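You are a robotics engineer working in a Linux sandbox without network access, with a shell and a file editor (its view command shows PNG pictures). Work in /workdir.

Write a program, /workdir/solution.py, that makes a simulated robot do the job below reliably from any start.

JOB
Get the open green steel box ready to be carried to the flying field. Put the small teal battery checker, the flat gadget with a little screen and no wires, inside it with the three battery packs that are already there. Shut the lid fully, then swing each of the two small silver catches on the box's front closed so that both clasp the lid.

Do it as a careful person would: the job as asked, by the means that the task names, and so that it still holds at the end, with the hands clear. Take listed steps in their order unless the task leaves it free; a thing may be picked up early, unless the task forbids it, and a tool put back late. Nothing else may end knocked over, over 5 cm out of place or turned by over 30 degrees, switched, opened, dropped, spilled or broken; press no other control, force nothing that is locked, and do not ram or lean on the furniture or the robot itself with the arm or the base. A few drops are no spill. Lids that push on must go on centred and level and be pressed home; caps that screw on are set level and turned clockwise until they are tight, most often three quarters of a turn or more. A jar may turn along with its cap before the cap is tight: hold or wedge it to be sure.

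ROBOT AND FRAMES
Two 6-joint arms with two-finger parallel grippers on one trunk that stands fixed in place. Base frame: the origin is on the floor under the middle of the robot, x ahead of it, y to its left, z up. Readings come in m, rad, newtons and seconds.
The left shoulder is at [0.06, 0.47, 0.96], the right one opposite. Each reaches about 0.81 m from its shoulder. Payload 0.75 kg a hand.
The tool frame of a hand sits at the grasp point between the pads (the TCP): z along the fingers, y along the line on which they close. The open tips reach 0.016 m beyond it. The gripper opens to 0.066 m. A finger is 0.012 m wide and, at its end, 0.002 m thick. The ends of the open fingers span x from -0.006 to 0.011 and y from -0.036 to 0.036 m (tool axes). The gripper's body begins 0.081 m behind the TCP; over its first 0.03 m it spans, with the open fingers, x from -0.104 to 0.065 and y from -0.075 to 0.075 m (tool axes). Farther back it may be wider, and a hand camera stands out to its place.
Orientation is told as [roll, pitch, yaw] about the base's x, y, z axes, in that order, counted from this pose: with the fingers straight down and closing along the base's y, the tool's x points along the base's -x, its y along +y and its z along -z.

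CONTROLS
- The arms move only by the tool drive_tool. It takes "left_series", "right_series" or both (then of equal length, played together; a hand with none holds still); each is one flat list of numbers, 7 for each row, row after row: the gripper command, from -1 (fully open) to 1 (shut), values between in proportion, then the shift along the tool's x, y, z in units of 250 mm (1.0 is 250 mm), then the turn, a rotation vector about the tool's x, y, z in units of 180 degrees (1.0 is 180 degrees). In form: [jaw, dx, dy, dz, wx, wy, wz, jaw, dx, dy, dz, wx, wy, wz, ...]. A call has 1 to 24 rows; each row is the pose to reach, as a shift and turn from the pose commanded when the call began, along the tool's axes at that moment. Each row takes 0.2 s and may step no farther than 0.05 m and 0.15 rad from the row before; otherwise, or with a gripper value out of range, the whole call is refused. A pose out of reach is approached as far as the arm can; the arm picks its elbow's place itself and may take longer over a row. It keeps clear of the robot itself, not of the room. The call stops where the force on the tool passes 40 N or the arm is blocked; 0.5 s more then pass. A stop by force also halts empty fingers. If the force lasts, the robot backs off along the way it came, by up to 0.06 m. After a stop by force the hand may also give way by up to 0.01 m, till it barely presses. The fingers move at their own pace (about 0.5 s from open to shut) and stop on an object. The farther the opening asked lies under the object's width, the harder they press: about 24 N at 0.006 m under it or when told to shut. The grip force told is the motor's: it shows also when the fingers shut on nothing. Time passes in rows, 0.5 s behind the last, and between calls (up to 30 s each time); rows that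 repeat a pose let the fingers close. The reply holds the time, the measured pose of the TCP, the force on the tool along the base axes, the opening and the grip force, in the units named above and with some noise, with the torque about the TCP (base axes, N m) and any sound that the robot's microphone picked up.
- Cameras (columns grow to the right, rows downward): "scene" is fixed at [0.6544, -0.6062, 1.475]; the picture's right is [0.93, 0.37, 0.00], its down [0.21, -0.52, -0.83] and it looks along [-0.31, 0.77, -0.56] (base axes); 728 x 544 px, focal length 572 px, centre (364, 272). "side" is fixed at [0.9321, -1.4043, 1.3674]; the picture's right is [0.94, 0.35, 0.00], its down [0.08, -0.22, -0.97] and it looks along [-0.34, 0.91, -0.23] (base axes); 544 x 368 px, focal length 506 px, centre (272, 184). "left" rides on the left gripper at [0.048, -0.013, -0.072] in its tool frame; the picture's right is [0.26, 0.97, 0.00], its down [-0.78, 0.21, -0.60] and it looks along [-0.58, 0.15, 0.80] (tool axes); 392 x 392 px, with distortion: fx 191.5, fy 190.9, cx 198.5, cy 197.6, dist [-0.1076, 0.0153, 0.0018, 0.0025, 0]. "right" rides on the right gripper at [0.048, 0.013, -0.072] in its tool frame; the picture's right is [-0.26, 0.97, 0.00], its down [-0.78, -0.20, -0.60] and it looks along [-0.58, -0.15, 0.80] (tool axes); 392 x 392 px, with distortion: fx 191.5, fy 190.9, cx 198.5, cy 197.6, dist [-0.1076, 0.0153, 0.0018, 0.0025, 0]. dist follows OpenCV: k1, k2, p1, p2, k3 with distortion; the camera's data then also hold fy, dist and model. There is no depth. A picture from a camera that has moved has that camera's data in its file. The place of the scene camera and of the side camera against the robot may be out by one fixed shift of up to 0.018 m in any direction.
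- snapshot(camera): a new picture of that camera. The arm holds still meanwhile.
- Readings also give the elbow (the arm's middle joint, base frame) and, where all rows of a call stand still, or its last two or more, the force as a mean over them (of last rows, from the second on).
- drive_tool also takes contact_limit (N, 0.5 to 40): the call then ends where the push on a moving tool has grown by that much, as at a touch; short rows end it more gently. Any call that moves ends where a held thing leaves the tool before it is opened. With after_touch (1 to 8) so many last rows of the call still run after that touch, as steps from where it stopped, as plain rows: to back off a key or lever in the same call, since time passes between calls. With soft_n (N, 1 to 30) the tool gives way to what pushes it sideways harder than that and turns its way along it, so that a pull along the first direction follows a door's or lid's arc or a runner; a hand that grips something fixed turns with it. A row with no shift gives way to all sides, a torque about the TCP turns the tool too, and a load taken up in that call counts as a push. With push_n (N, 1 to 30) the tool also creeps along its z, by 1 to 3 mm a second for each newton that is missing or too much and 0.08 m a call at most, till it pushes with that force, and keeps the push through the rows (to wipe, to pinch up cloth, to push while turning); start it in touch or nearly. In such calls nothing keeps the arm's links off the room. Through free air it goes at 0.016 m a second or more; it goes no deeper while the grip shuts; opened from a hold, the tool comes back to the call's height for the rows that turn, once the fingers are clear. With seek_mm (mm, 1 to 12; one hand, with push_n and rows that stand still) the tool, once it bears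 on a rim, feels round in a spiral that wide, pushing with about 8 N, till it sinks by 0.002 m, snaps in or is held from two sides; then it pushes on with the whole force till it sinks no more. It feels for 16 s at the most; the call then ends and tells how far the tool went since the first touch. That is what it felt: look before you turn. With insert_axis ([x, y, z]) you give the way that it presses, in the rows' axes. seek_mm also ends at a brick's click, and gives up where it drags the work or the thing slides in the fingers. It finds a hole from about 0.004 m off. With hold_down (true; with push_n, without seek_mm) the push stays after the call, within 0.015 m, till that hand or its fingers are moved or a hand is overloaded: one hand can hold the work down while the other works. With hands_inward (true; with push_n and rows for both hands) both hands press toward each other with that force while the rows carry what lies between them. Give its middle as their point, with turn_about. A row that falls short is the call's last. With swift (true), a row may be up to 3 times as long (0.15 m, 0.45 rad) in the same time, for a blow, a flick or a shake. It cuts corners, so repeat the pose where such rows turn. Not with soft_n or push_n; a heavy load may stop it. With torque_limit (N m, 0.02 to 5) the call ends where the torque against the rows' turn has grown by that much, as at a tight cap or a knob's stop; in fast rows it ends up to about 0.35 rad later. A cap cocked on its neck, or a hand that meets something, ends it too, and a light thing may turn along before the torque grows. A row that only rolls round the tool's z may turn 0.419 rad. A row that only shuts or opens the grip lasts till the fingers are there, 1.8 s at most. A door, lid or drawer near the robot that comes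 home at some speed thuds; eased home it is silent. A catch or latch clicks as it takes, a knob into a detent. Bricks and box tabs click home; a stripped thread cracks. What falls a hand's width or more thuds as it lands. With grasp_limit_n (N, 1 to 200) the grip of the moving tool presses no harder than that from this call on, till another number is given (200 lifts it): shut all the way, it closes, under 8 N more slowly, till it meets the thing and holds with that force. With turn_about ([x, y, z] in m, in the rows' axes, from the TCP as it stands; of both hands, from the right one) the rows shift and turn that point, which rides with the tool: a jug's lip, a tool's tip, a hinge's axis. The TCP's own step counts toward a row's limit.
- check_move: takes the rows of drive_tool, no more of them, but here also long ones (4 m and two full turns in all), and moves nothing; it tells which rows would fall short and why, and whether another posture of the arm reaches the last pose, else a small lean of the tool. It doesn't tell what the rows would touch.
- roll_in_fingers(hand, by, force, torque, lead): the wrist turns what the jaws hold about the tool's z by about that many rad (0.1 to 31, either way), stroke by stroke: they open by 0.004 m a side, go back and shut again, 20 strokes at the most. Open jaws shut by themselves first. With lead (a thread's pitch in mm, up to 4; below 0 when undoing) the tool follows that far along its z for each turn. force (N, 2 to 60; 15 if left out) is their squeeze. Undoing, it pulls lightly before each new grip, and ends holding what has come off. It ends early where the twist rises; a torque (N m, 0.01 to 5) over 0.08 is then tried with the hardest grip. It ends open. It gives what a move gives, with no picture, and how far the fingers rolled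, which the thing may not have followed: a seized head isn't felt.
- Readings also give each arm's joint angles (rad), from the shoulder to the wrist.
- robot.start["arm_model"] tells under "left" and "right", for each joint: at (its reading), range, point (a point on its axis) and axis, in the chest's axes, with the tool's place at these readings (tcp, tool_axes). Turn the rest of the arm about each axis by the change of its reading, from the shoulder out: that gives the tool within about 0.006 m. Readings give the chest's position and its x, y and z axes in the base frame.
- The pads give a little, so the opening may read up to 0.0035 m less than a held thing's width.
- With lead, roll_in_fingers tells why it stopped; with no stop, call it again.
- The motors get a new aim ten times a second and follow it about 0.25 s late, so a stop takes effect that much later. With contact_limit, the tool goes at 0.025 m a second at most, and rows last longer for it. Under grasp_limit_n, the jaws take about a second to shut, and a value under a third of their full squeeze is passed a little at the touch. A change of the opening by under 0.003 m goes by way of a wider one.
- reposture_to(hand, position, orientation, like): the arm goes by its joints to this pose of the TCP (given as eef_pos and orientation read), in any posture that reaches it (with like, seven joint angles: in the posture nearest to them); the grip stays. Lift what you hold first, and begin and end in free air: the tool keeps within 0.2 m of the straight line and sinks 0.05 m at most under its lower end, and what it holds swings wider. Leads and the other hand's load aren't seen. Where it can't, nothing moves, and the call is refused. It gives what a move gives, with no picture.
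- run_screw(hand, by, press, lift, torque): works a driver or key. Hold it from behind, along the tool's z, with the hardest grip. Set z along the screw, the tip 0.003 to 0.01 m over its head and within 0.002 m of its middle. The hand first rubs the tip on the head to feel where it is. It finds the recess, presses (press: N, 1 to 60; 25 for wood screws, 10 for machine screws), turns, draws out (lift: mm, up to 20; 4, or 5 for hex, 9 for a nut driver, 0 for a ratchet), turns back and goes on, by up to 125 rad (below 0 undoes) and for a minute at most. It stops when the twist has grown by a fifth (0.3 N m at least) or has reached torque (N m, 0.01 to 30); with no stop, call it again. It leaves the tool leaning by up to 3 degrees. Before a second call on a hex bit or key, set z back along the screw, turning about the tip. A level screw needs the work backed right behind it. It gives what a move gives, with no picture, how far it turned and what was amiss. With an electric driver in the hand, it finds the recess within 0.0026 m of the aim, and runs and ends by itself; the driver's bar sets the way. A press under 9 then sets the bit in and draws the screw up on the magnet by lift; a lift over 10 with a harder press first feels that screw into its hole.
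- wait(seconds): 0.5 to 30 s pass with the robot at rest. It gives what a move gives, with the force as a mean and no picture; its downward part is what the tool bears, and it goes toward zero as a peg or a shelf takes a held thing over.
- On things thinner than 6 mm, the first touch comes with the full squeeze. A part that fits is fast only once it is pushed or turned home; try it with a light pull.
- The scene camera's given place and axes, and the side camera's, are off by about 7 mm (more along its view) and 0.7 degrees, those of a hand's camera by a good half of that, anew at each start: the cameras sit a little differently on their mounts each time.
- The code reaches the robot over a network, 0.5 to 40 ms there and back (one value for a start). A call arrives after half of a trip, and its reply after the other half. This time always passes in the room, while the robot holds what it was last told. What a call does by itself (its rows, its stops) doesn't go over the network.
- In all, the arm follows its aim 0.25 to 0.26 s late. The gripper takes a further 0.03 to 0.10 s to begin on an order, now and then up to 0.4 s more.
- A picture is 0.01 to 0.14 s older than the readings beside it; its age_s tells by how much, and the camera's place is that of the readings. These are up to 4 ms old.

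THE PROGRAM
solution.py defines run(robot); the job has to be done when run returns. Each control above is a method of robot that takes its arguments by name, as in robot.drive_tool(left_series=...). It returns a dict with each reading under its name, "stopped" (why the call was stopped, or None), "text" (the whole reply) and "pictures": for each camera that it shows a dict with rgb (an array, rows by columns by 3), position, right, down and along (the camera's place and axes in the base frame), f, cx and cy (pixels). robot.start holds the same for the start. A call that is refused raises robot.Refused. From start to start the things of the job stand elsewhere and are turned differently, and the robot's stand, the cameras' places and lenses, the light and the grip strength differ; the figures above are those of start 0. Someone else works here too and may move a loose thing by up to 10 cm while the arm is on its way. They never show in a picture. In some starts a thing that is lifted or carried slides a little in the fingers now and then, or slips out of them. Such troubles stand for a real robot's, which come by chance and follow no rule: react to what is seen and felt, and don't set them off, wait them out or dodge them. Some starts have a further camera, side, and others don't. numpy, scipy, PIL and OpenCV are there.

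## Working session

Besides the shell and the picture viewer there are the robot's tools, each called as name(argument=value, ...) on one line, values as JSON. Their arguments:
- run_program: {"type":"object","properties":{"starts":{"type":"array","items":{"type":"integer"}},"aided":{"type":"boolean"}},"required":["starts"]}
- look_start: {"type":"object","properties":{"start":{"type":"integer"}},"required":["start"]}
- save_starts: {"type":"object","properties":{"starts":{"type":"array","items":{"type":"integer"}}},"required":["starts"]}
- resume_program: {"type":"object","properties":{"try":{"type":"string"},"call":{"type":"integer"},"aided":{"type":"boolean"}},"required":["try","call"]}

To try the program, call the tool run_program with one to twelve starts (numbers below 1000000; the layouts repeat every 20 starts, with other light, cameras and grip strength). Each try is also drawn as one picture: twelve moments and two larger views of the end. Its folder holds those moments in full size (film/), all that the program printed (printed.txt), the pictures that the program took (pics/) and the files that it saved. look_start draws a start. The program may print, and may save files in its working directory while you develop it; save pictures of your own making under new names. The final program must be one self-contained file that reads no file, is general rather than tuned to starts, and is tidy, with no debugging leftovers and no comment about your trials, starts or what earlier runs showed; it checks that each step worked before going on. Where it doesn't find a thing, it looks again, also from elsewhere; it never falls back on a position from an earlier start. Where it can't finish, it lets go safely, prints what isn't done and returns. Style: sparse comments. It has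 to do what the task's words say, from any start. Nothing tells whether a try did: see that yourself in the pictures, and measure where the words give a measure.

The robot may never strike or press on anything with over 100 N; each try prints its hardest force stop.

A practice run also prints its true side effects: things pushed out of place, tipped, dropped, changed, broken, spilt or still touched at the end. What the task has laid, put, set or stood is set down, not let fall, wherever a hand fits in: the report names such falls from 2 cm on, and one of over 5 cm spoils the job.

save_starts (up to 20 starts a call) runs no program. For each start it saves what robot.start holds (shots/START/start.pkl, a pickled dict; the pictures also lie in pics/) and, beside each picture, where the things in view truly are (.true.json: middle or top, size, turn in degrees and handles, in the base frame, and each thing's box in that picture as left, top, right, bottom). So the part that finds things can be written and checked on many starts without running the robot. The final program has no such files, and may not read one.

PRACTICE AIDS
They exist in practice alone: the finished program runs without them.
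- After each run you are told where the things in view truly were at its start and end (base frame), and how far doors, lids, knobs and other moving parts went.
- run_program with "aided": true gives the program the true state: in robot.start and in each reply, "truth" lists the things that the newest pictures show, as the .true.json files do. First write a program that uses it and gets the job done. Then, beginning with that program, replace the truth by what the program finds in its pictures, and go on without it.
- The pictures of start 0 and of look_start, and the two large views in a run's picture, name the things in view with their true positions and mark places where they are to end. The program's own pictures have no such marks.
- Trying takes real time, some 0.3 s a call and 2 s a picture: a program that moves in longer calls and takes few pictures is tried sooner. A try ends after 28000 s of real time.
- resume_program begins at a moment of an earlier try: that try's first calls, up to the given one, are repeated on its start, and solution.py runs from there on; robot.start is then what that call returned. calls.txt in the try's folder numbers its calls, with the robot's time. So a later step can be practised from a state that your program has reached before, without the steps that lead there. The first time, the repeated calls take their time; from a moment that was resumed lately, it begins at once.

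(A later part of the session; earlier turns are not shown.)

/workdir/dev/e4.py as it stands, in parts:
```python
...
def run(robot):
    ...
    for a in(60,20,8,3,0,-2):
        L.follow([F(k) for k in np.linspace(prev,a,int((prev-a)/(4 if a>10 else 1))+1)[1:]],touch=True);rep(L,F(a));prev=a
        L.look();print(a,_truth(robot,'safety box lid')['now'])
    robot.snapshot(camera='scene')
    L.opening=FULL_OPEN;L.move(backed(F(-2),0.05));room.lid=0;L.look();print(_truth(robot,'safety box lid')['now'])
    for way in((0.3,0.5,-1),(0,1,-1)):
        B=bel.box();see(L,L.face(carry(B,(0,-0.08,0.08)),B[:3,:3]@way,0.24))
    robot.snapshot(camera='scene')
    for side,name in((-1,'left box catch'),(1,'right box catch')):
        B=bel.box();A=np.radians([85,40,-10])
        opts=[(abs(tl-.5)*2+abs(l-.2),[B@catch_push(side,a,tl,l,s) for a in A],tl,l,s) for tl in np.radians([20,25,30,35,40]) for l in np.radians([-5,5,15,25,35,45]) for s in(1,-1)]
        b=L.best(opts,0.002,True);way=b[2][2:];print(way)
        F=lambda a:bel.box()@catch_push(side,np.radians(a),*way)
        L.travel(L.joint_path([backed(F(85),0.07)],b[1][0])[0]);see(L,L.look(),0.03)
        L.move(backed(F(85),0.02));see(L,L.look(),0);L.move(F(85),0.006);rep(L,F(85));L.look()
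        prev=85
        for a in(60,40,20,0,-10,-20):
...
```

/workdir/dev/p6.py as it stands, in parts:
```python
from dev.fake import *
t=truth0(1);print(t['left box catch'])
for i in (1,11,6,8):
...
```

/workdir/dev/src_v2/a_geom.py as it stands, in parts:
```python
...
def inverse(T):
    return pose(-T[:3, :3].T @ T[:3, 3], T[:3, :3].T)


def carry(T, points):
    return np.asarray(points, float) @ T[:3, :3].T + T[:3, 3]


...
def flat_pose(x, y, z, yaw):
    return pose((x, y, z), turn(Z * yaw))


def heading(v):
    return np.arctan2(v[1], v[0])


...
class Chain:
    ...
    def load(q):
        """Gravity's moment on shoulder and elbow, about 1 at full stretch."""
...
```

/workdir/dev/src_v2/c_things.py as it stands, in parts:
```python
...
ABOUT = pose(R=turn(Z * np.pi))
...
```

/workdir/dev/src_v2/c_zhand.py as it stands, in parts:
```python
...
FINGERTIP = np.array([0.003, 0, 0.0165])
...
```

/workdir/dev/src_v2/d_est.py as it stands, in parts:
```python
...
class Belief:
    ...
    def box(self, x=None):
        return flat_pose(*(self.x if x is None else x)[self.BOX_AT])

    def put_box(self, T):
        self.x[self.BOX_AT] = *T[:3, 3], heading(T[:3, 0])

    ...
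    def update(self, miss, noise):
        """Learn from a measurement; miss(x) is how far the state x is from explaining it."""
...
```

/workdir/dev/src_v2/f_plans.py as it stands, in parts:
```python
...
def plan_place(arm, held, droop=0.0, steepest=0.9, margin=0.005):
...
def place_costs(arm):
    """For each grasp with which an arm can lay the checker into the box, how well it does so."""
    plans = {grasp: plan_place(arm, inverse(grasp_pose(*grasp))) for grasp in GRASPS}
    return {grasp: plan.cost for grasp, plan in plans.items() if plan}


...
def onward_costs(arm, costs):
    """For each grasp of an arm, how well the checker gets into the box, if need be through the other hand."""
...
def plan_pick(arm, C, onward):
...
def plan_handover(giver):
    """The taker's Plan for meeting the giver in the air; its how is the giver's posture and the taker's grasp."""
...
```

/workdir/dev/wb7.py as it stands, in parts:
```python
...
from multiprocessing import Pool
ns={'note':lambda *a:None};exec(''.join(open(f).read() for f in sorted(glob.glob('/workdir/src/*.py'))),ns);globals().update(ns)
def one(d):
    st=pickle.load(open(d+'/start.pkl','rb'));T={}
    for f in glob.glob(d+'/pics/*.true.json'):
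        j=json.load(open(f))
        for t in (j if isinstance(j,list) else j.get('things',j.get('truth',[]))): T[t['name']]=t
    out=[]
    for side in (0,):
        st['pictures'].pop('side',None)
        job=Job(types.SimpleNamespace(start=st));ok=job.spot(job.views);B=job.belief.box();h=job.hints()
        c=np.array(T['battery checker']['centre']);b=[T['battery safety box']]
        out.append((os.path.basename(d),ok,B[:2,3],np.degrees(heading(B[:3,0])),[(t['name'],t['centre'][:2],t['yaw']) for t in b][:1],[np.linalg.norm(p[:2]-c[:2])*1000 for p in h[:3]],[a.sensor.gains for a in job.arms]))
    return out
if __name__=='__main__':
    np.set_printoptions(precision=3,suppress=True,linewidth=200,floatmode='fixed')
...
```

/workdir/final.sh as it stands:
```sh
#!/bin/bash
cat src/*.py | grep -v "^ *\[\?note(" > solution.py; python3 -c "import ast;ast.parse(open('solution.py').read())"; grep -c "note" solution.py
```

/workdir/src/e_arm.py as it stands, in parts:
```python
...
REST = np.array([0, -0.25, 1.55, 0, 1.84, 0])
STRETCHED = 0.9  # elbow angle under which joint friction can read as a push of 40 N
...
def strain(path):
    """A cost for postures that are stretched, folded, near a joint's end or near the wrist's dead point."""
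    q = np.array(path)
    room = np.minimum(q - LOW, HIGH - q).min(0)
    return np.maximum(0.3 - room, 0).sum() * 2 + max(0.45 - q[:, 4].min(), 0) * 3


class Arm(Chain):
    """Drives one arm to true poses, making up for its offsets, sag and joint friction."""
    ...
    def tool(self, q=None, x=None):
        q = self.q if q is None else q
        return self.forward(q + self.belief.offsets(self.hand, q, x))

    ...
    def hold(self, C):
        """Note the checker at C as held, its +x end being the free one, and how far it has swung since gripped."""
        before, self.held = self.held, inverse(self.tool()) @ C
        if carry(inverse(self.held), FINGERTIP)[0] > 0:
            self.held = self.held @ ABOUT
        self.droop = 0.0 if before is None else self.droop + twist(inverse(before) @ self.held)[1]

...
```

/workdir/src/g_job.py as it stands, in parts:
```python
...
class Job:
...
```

```bash
cd /workdir && ls runs | tail -8 && cut -c1-230 runs/042_start114/notes.txt | grep -v "   miss" | head -80
```

```text
036_start116
036_start117
036_start118
036_start119
037_start117
042_start114
043_start1022
043_start117
[2] box right 0.86 404
[4] box right 0.86 383
[6] box right 0.85 334
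[9] lying 1.00 79 [ 665.5 -136.6  753.5] yaw 63 ([0.66, -0.136, 0.761], 153.0, 0)
[9] lying 0.49 36 [ 669.6 -151.9  757.2] yaw -26 ([0.66, -0.136, 0.761], 153.0, 0)
[13] box left 0.84 256
[16] box left 0.89 360
[19] box left 0.84 301
[20] pick ('5.5', array([  61.6,    0.0, -169.1]))
[22] lying 1.00 82 [ 662.7 -130.6  752.6] yaw 63 ([0.66, -0.136, 0.761], 153.0, 0)
[22] lying 1.00 82 [ 662.7 -130.5  752.5] yaw 63 ([0.66, -0.136, 0.761], 153.0, 0)
[24] lying 0.96 138 [ 662.9 -132.3  754.4] yaw 64 ([0.66, -0.136, 0.761], 153.0, 0)
[24] lying 0.89 128 [ 663.0 -132.4  754.6] yaw 63 ([0.66, -0.136, 0.761], 153.0, 0)
[25] at right [-3.4  1.4 -1.8 -1.3 -0.5 -0.1] [6.3, 2.2, 4.0]
[26] gripped right 0.0429 29.3
[28] held 0.99 108 [ 663.4 -132.6  805.8] yaw 63 change [ 13.4 -15.0 -19.1   1.0   0.1   0.1] ([0.661, -0.136, 0.813], 152.0, 1)
[28] handover ('1.1', array([ 54.1,   0.0, 171.7]))
[30] held 0.83 110 [511.2 -56.8 919.9] yaw 105 change [  9.5 -42.8  -3.7  -0.1  -0.0   0.0] ([0.509, -0.06, 0.926], -165.0, 1)
[31] stopped in row 24 (left hand): the force on the tool passed its limit at 40 N (the readings are from after the stop); the commanded pose is now the measured one ['stops so far: 1, the hardest at 40 N', 'stopped in row 24 (lef
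[31] stiff left [-41.5  42.6  39.3 -21.0  68.4  38.2]
[32] None ['stops so far: 1, the hardest at 40 N']
[33] held 0.91 53 [509.5 -57.6 917.7] yaw 104 change [-25.3  36.7  -7.4  -0.5   1.9  -2.2] ([0.509, -0.06, 0.924], -165.0, 1)
[34] None ['stops so far: 1, the hardest at 40 N']
[34] at left [ 2.6  3.6  8.0 -0.3 -3.0 -0.5] [-21.9, 20.7, -3.7]
[35] held 0.91 67 [509.4 -58.0 917.5] yaw 105 change [-19.3  35.8  -4.7  -0.9   2.0  -2.4] ([0.509, -0.06, 0.924], -165.0, 1)
[36] None ['stops so far: 1, the hardest at 40 N']
[36] at left [-0.3 -2.8 -3.5  0.0  1.6 -0.2] [-26.4, 26.5, -4.7]
[37] None ['stops so far: 1, the hardest at 40 N']
[37] gripped left 0.0429 29.0
[38] None ['stops so far: 1, the hardest at 40 N']
[39] None ['stops so far: 1, the hardest at 40 N']
[40] None ['stops so far: 1, the hardest at 40 N']
[41] held 0.90 80 [510.2 -58.7 917.7] yaw -76 change [ 0.8  3.3 -7.1  1.4 -0.4  0.9] ([0.51, -0.061, 0.924], -166.0, 1)
[42] stopped in row 3 (left hand): the force on the tool passed its limit at 40 N (the readings are from after the stop); the commanded pose is now the measured one ['stops so far: 2, the hardest at 40 N', 'stopped in row 3 (left 
[42] stiff left [-43.4  50.5  40.6 -20.2  58.3  37.8]
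[43] None ['stops so far: 2, the hardest at 40 N']
[44] held 0.91 81 [539.9  -1.9 894.4] yaw -50 change [ 8.1 -5.6 15.5  1.3  0.3 -1.1] ([0.539, -0.003, 0.901], -141.0, 1)
[44] box left 0.81 67
[45] None ['stops so far: 2, the hardest at 40 N']
[46] None ['stops so far: 2, the hardest at 40 N']
[47] None ['stops so far: 2, the hardest at 40 N']
[47] at left [-2.1 -1.3 -0.2 -1.7 -0.5 -0.1] [-16.9, 13.8, 5.5]
[48] None ['stops so far: 2, the hardest at 40 N']
[49] None ['stops so far: 2, the hardest at 40 N']
[50] None ['stops so far: 2, the hardest at 40 N']
[51] lying 1.00 86 [541.1   2.5 758.6] yaw 130 ([0.541, -0.001, 0.764], -141.0, 0)
[51] lying 1.00 86 [541.1   2.5 758.6] yaw -50 ([0.541, -0.001, 0.764], -141.0, 0)
[52] None ['stops so far: 2, the hardest at 40 N']
[53] None ['stops so far: 2, the hardest at 40 N']
[54] None ['stops so far: 2, the hardest at 40 N']
[55] None ['stops so far: 2, the hardest at 40 N']
[56] lids [157, 155, 137, 299]
[56] box left 0.87 344
[56] lid left ((np.float64(-0.2617993877991494), np.float64(0.6108652381980153)), np.float64(0.5235987755982988), -1)
[57] None ['stops so far: 2, the hardest at 40 N']
[58] None ['stops so far: 2, the hardest at 40 N']
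[59] None ['stops so far: 2, the hardest at 40 N']
[60] None ['stops so far: 2, the hardest at 40 N']
[61] None ['stops so far: 2, the hardest at 40 N']
[62] None ['stops so far: 2, the hardest at 40 N']
[63] None ['stops so far: 2, the hardest at 40 N']
[64] None ['stops so far: 2, the hardest at 40 N']
[65] None ['stops so far: 2, the hardest at 40 N']
[66] lids [315, 221, 198, 184]
[66] box left 0.98 320
[67] None ['stops so far: 2, the hardest at 40 N']
[68] None ['stops so far: 2, the hardest at 40 N']
[69] None ['stops so far: 2, the hardest at 40 N']
[70] box left 0.89 282
[70] angle -1 57.00000000000001
[70] catch left (np.float64(0.5235987755982988), np.float64(0.08726646259971647), 1, 0.012)
[71] None ['stops so far: 2, the hardest at 40 N']
[72] None ['stops so far: 2, the hardest at 40 N']
[73] None ['stops so far: 2, the hardest at 40 N']
[74] None ['stops so far: 2, the hardest at 40 N']
[74] at left [-8.8 -1.3 -3.6  0.8  4.3  0.3] [11.1, -24.3, -7.3]
[75] None ['stops so far: 2, the hardest at 40 N']
[76] None ['stops so far: 2, the hardest at 40 N']
[77] None ['stops so far: 2, the hardest at 40 N']
[78] None ['stops so far: 2, the hardest at 40 N']
```

```bash
cd /workdir && cat > dev/ho.py <<'E'
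import glob,pickle,sys,os,json,numpy as np,types
from multiprocessing import Pool
ns={'note':lambda *a:None};src=''.join(open(f).read() for f in sorted(glob.glob('/workdir/src/*.py')))
if len(sys.argv)>2: assert src.count(sys.argv[1])==1;src=src.replace(sys.argv[1],sys.argv[2])
exec(src,ns);globals().update(ns)
def setup(d):
    st=pickle.load(open(d+'/start.pkl','rb'));T={}
    for f in glob.glob(d+'/pics/*.true.json'):
        for t in json.load(open(f))['things']: T[t['name']]=t
    Arm.place_view=lambda s,v:v
    job=Job(types.SimpleNamespace(start=st));b=T['battery safety box'];c=T['battery checker']
    l,r=np.array(T['left box catch']['pivot']),np.array(T['right box catch']['pivot'])
    job.belief.put_box(flat_pose(*b['centre'][:2],.75,heading(r-l)))
    for a in job.arms: a.q=REST.copy()
    return job,flat_pose(*c['centre'][:2],.7575,np.radians(c['yaw']+90))
def one(d):
    job,C=setup(d);arm=min(job.arms,key=lambda a:np.linalg.norm(C[:3,3]-a.shoulder));costs={a:place_costs(a) for a in job.arms}
    p=plan_pick(arm,C,onward_costs(arm,costs));s=os.path.basename(d)+' '+arm.hand
    if not p: return s+' drag'
    el=lambda path:'%.0f'%np.degrees(min(q[2] for q in path))
    arm.held=inverse(p.how);arm.q=p.path[0];s+=' pick '+el(p.path)
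    pl=plan_place(arm,arm.held)
    if pl: return s+' place '+el(pl.path)
    h=plan_handover(arm)
    if not h: return s+' NO HANDOVER'
    M=inverse(job.belief.box())@arm.tool(h.how[0])@arm.held
    t=arm.other;t.held=inverse(h.how[1]);pl=plan_place(t,t.held if carry(inverse(t.held),FINGERTIP)[0]<0 else t.held@ABOUT)
    return s+' handover giver %s taker %s at %s tilt %.0f cost %.1f place %s'%(el([h.how[0]]),el(h.path),M[:3,3].round(2),np.degrees(np.arcsin(M[2,0])),h.cost,pl and el(pl.path))
if __name__=='__main__':
    with Pool(2) as p: print(*p.map(one,[f'/workdir/shots/{k}' for k in list(range(20))+list(range(1000,1020))]),sep='\n')
E
time python3 -m dev.ho | tee /tmp/ho0.txt
```

```text
0 right pick 44 handover giver 57 taker 51 at [ 0.13 -0.06  0.17] tilt -0 cost 1.9 place 63
1 right pick 109 place 122
2 right pick 76 handover giver 40 taker 62 at [ 0.05 -0.06  0.17] tilt -0 cost 2.2 place 80
3 right pick 64 handover giver 60 taker 68 at [ 0.13 -0.06  0.17] tilt -0 cost 1.8 place 86
4 right pick 47 handover giver 49 taker 77 at [ 0.05 -0.06  0.17] tilt -0 cost 2.2 place 75
5 right pick 88 NO HANDOVER
6 right pick 69 handover giver 53 taker 61 at [ 0.05 -0.06  0.17] tilt -0 cost 1.7 place 46
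7 right drag
8 right pick 83 place 55
9 right pick 40 handover giver 53 taker 65 at [ 0.13 -0.06  0.17] tilt -0 cost 1.8 place 87
10 right pick 93 place 63
11 right pick 115 place 109
12 right pick 94 place 56
13 right pick 74 NO HANDOVER
14 right pick 54 NO HANDOVER
15 right pick 64 place 52
16 right pick 40 NO HANDOVER
17 right pick 75 NO HANDOVER
18 right pick 96 place 53
19 right pick 85 handover giver 61 taker 38 at [ 0.21 -0.06  0.17] tilt -0 cost 1.4 place 79
1000 right pick 44 handover giver 57 taker 51 at [ 0.13 -0.06  0.17] tilt -0 cost 1.9 place 63
1001 right pick 109 place 122
1002 right pick 76 handover giver 40 taker 62 at [ 0.05 -0.06  0.17] tilt -0 cost 2.2 place 80
1003 right pick 64 handover giver 60 taker 68 at [ 0.13 -0.06  0.17] tilt -0 cost 1.8 place 86
1004 right pick 47 handover giver 49 taker 77 at [ 0.05 -0.06  0.17] tilt -0 cost 2.2 place 75
1005 right pick 88 NO HANDOVER
1006 right pick 69 handover giver 52 taker 62 at [ 0.05 -0.06  0.17] tilt -0 cost 1.7 place 46
1007 right drag
1008 right pick 83 place 55
1009 right pick 40 handover giver 53 taker 65 at [ 0.13 -0.06  0.17] tilt -0 cost 1.8 place 87
1010 right pick 93 place 63
1011 right pick 115 place 109
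1012 right pick 94 place 56
1013 right pick 74 NO HANDOVER
1014 right pick 54 NO HANDOVER
1015 right pick 64 place 52
1016 right pick 41 NO HANDOVER
1017 right pick 75 NO HANDOVER
1018 right pick 97 place 53
1019 right pick 85 handover giver 61 taker 38 at [ 0.21 -0.06  0.17] tilt -0 cost 1.4 place 79
real	0m36.504s
user	1m8.374s
sys	0m0.723s
```

```bash
cd /workdir && python3 - <<'E'
s=open('dev/ho.py').read()
s=s.replace("arm.held=inverse(p.how);arm.q=p.path[0];","arm.q=p.path[1];arm.hold(C);arm.q=p.path[0];").replace("list(range(20))+list(range(1000,1020))","range(20)")
s=s.replace("s+=' pick '+el(p.path)","s+=' pick '+el(p.path)+' pitch %.0f'%np.degrees(np.arccos(-p.how[2,2]))")
open('dev/ho.py','w').write(s)
E
python3 -m dev.ho > /tmp/ho0.txt; python3 -m dev.ho "max(0.45 - q[:, 4].min(), 0) * 3" "max(0.45 - q[:, 4].min(), 0) * 3 + max(STRETCHED - q[:, 2].min(), 0) * 2" > /tmp/ho1.txt; cat /tmp/ho0.txt; diff /tmp/ho0.txt /tmp/ho1.txt | grep '>'
```

```text
0 right pick 44 pitch 40 handover giver 57 taker 51 at [ 0.13 -0.06  0.17] tilt 0 cost 1.9 place 63
1 right pick 109 pitch 10 place 121
2 right pick 76 pitch 35 handover giver 40 taker 62 at [ 0.05 -0.06  0.17] tilt -0 cost 2.2 place 80
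3 right pick 64 pitch 40 handover giver 60 taker 68 at [ 0.13 -0.06  0.17] tilt -0 cost 1.8 place 86
4 right pick 47 pitch 40 handover giver 49 taker 77 at [ 0.05 -0.06  0.17] tilt 0 cost 2.2 place 75
5 right pick 88 pitch 40 handover giver 47 taker 76 at [ 0.13 -0.06  0.17] tilt 0 cost 1.6 place 84
6 right pick 69 pitch 40 handover giver 53 taker 61 at [ 0.05 -0.06  0.17] tilt -0 cost 1.7 place 46
7 right drag
8 right pick 83 pitch 0 place 55
9 right pick 40 pitch 40 handover giver 53 taker 65 at [ 0.13 -0.06  0.17] tilt -0 cost 1.8 place 87
10 right pick 93 pitch 0 place 55
11 right pick 115 pitch 0 place 106
12 right pick 94 pitch 0 place 45
13 right pick 74 pitch 40 handover giver 50 taker 54 at [ 0.13 -0.06  0.17] tilt 0 cost 1.9 place 92
14 right pick 54 pitch 40 handover giver 58 taker 75 at [ 0.05 -0.06  0.17] tilt 0 cost 1.2 place 61
15 right pick 64 pitch 0 place 42
16 right pick 40 pitch 40 handover giver 58 taker 45 at [ 0.13 -0.06  0.17] tilt -0 cost 1.9 place 62
17 right pick 75 pitch 30 handover giver 60 taker 51 at [ 0.13 -0.06  0.17] tilt 0 cost 2.3 place 81
18 right pick 96 pitch 0 place 44
19 right pick 85 pitch 40 handover giver 61 taker 38 at [ 0.21 -0.06  0.17] tilt -0 cost 1.4 place 79
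> 2 right pick 76 pitch 35 handover giver 51 taker 51 at [ 0.05 -0.06  0.17] tilt 20 cost 2.5 place 80
> 4 right pick 47 pitch 40 handover giver 66 taker 65 at [ 0.05 -0.06  0.17] tilt 0 cost 2.2 place 75
> 5 right pick 88 pitch 40 handover giver 64 taker 67 at [ 0.13 -0.06  0.17] tilt 0 cost 1.6 place 84
> 6 right pick 69 pitch 40 handover giver 53 taker 61 at [ 0.05 -0.06  0.17] tilt -0 cost 1.9 place 46
> 13 right pick 74 pitch 40 handover giver 50 taker 54 at [ 0.13 -0.06  0.17] tilt 0 cost 2.0 place 92
> 16 right pick 40 pitch 40 handover giver 66 taker 79 at [ 0.05 -0.06  0.17] tilt -0 cost 2.1 place 62
> 19 right pick 85 pitch 40 handover giver 65 taker 76 at [ 0.13 -0.06  0.17] tilt -0 cost 1.4 place 79
```

```bash
cd /workdir && cat > /tmp/e.py <<'E'
from dev.ed import *
sub('e_arm.py','''    return np.maximum(0.3 - room, 0).sum() * 2 + max(0.45 - q[:, 4].min(), 0) * 3
''','''    return np.maximum(0.3 - room, 0).sum() * 2 + np.maximum((STRETCHED, 0.45) - q.min(0)[[2, 4]], 0) @ (2, 3)
''')
E
PYTHONPATH=. python3 /tmp/e.py && python3 -m dev.ho | diff - /tmp/ho1.txt; ./final.sh; cp solution.py dev/final_v3.py; awk 'length>120' solution.py; wc -l solution.py; python3 -m pyflakes solution.py 2>&1 | head
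```

```text
0
1548 solution.py
python3.13: No module named pyflakes
```

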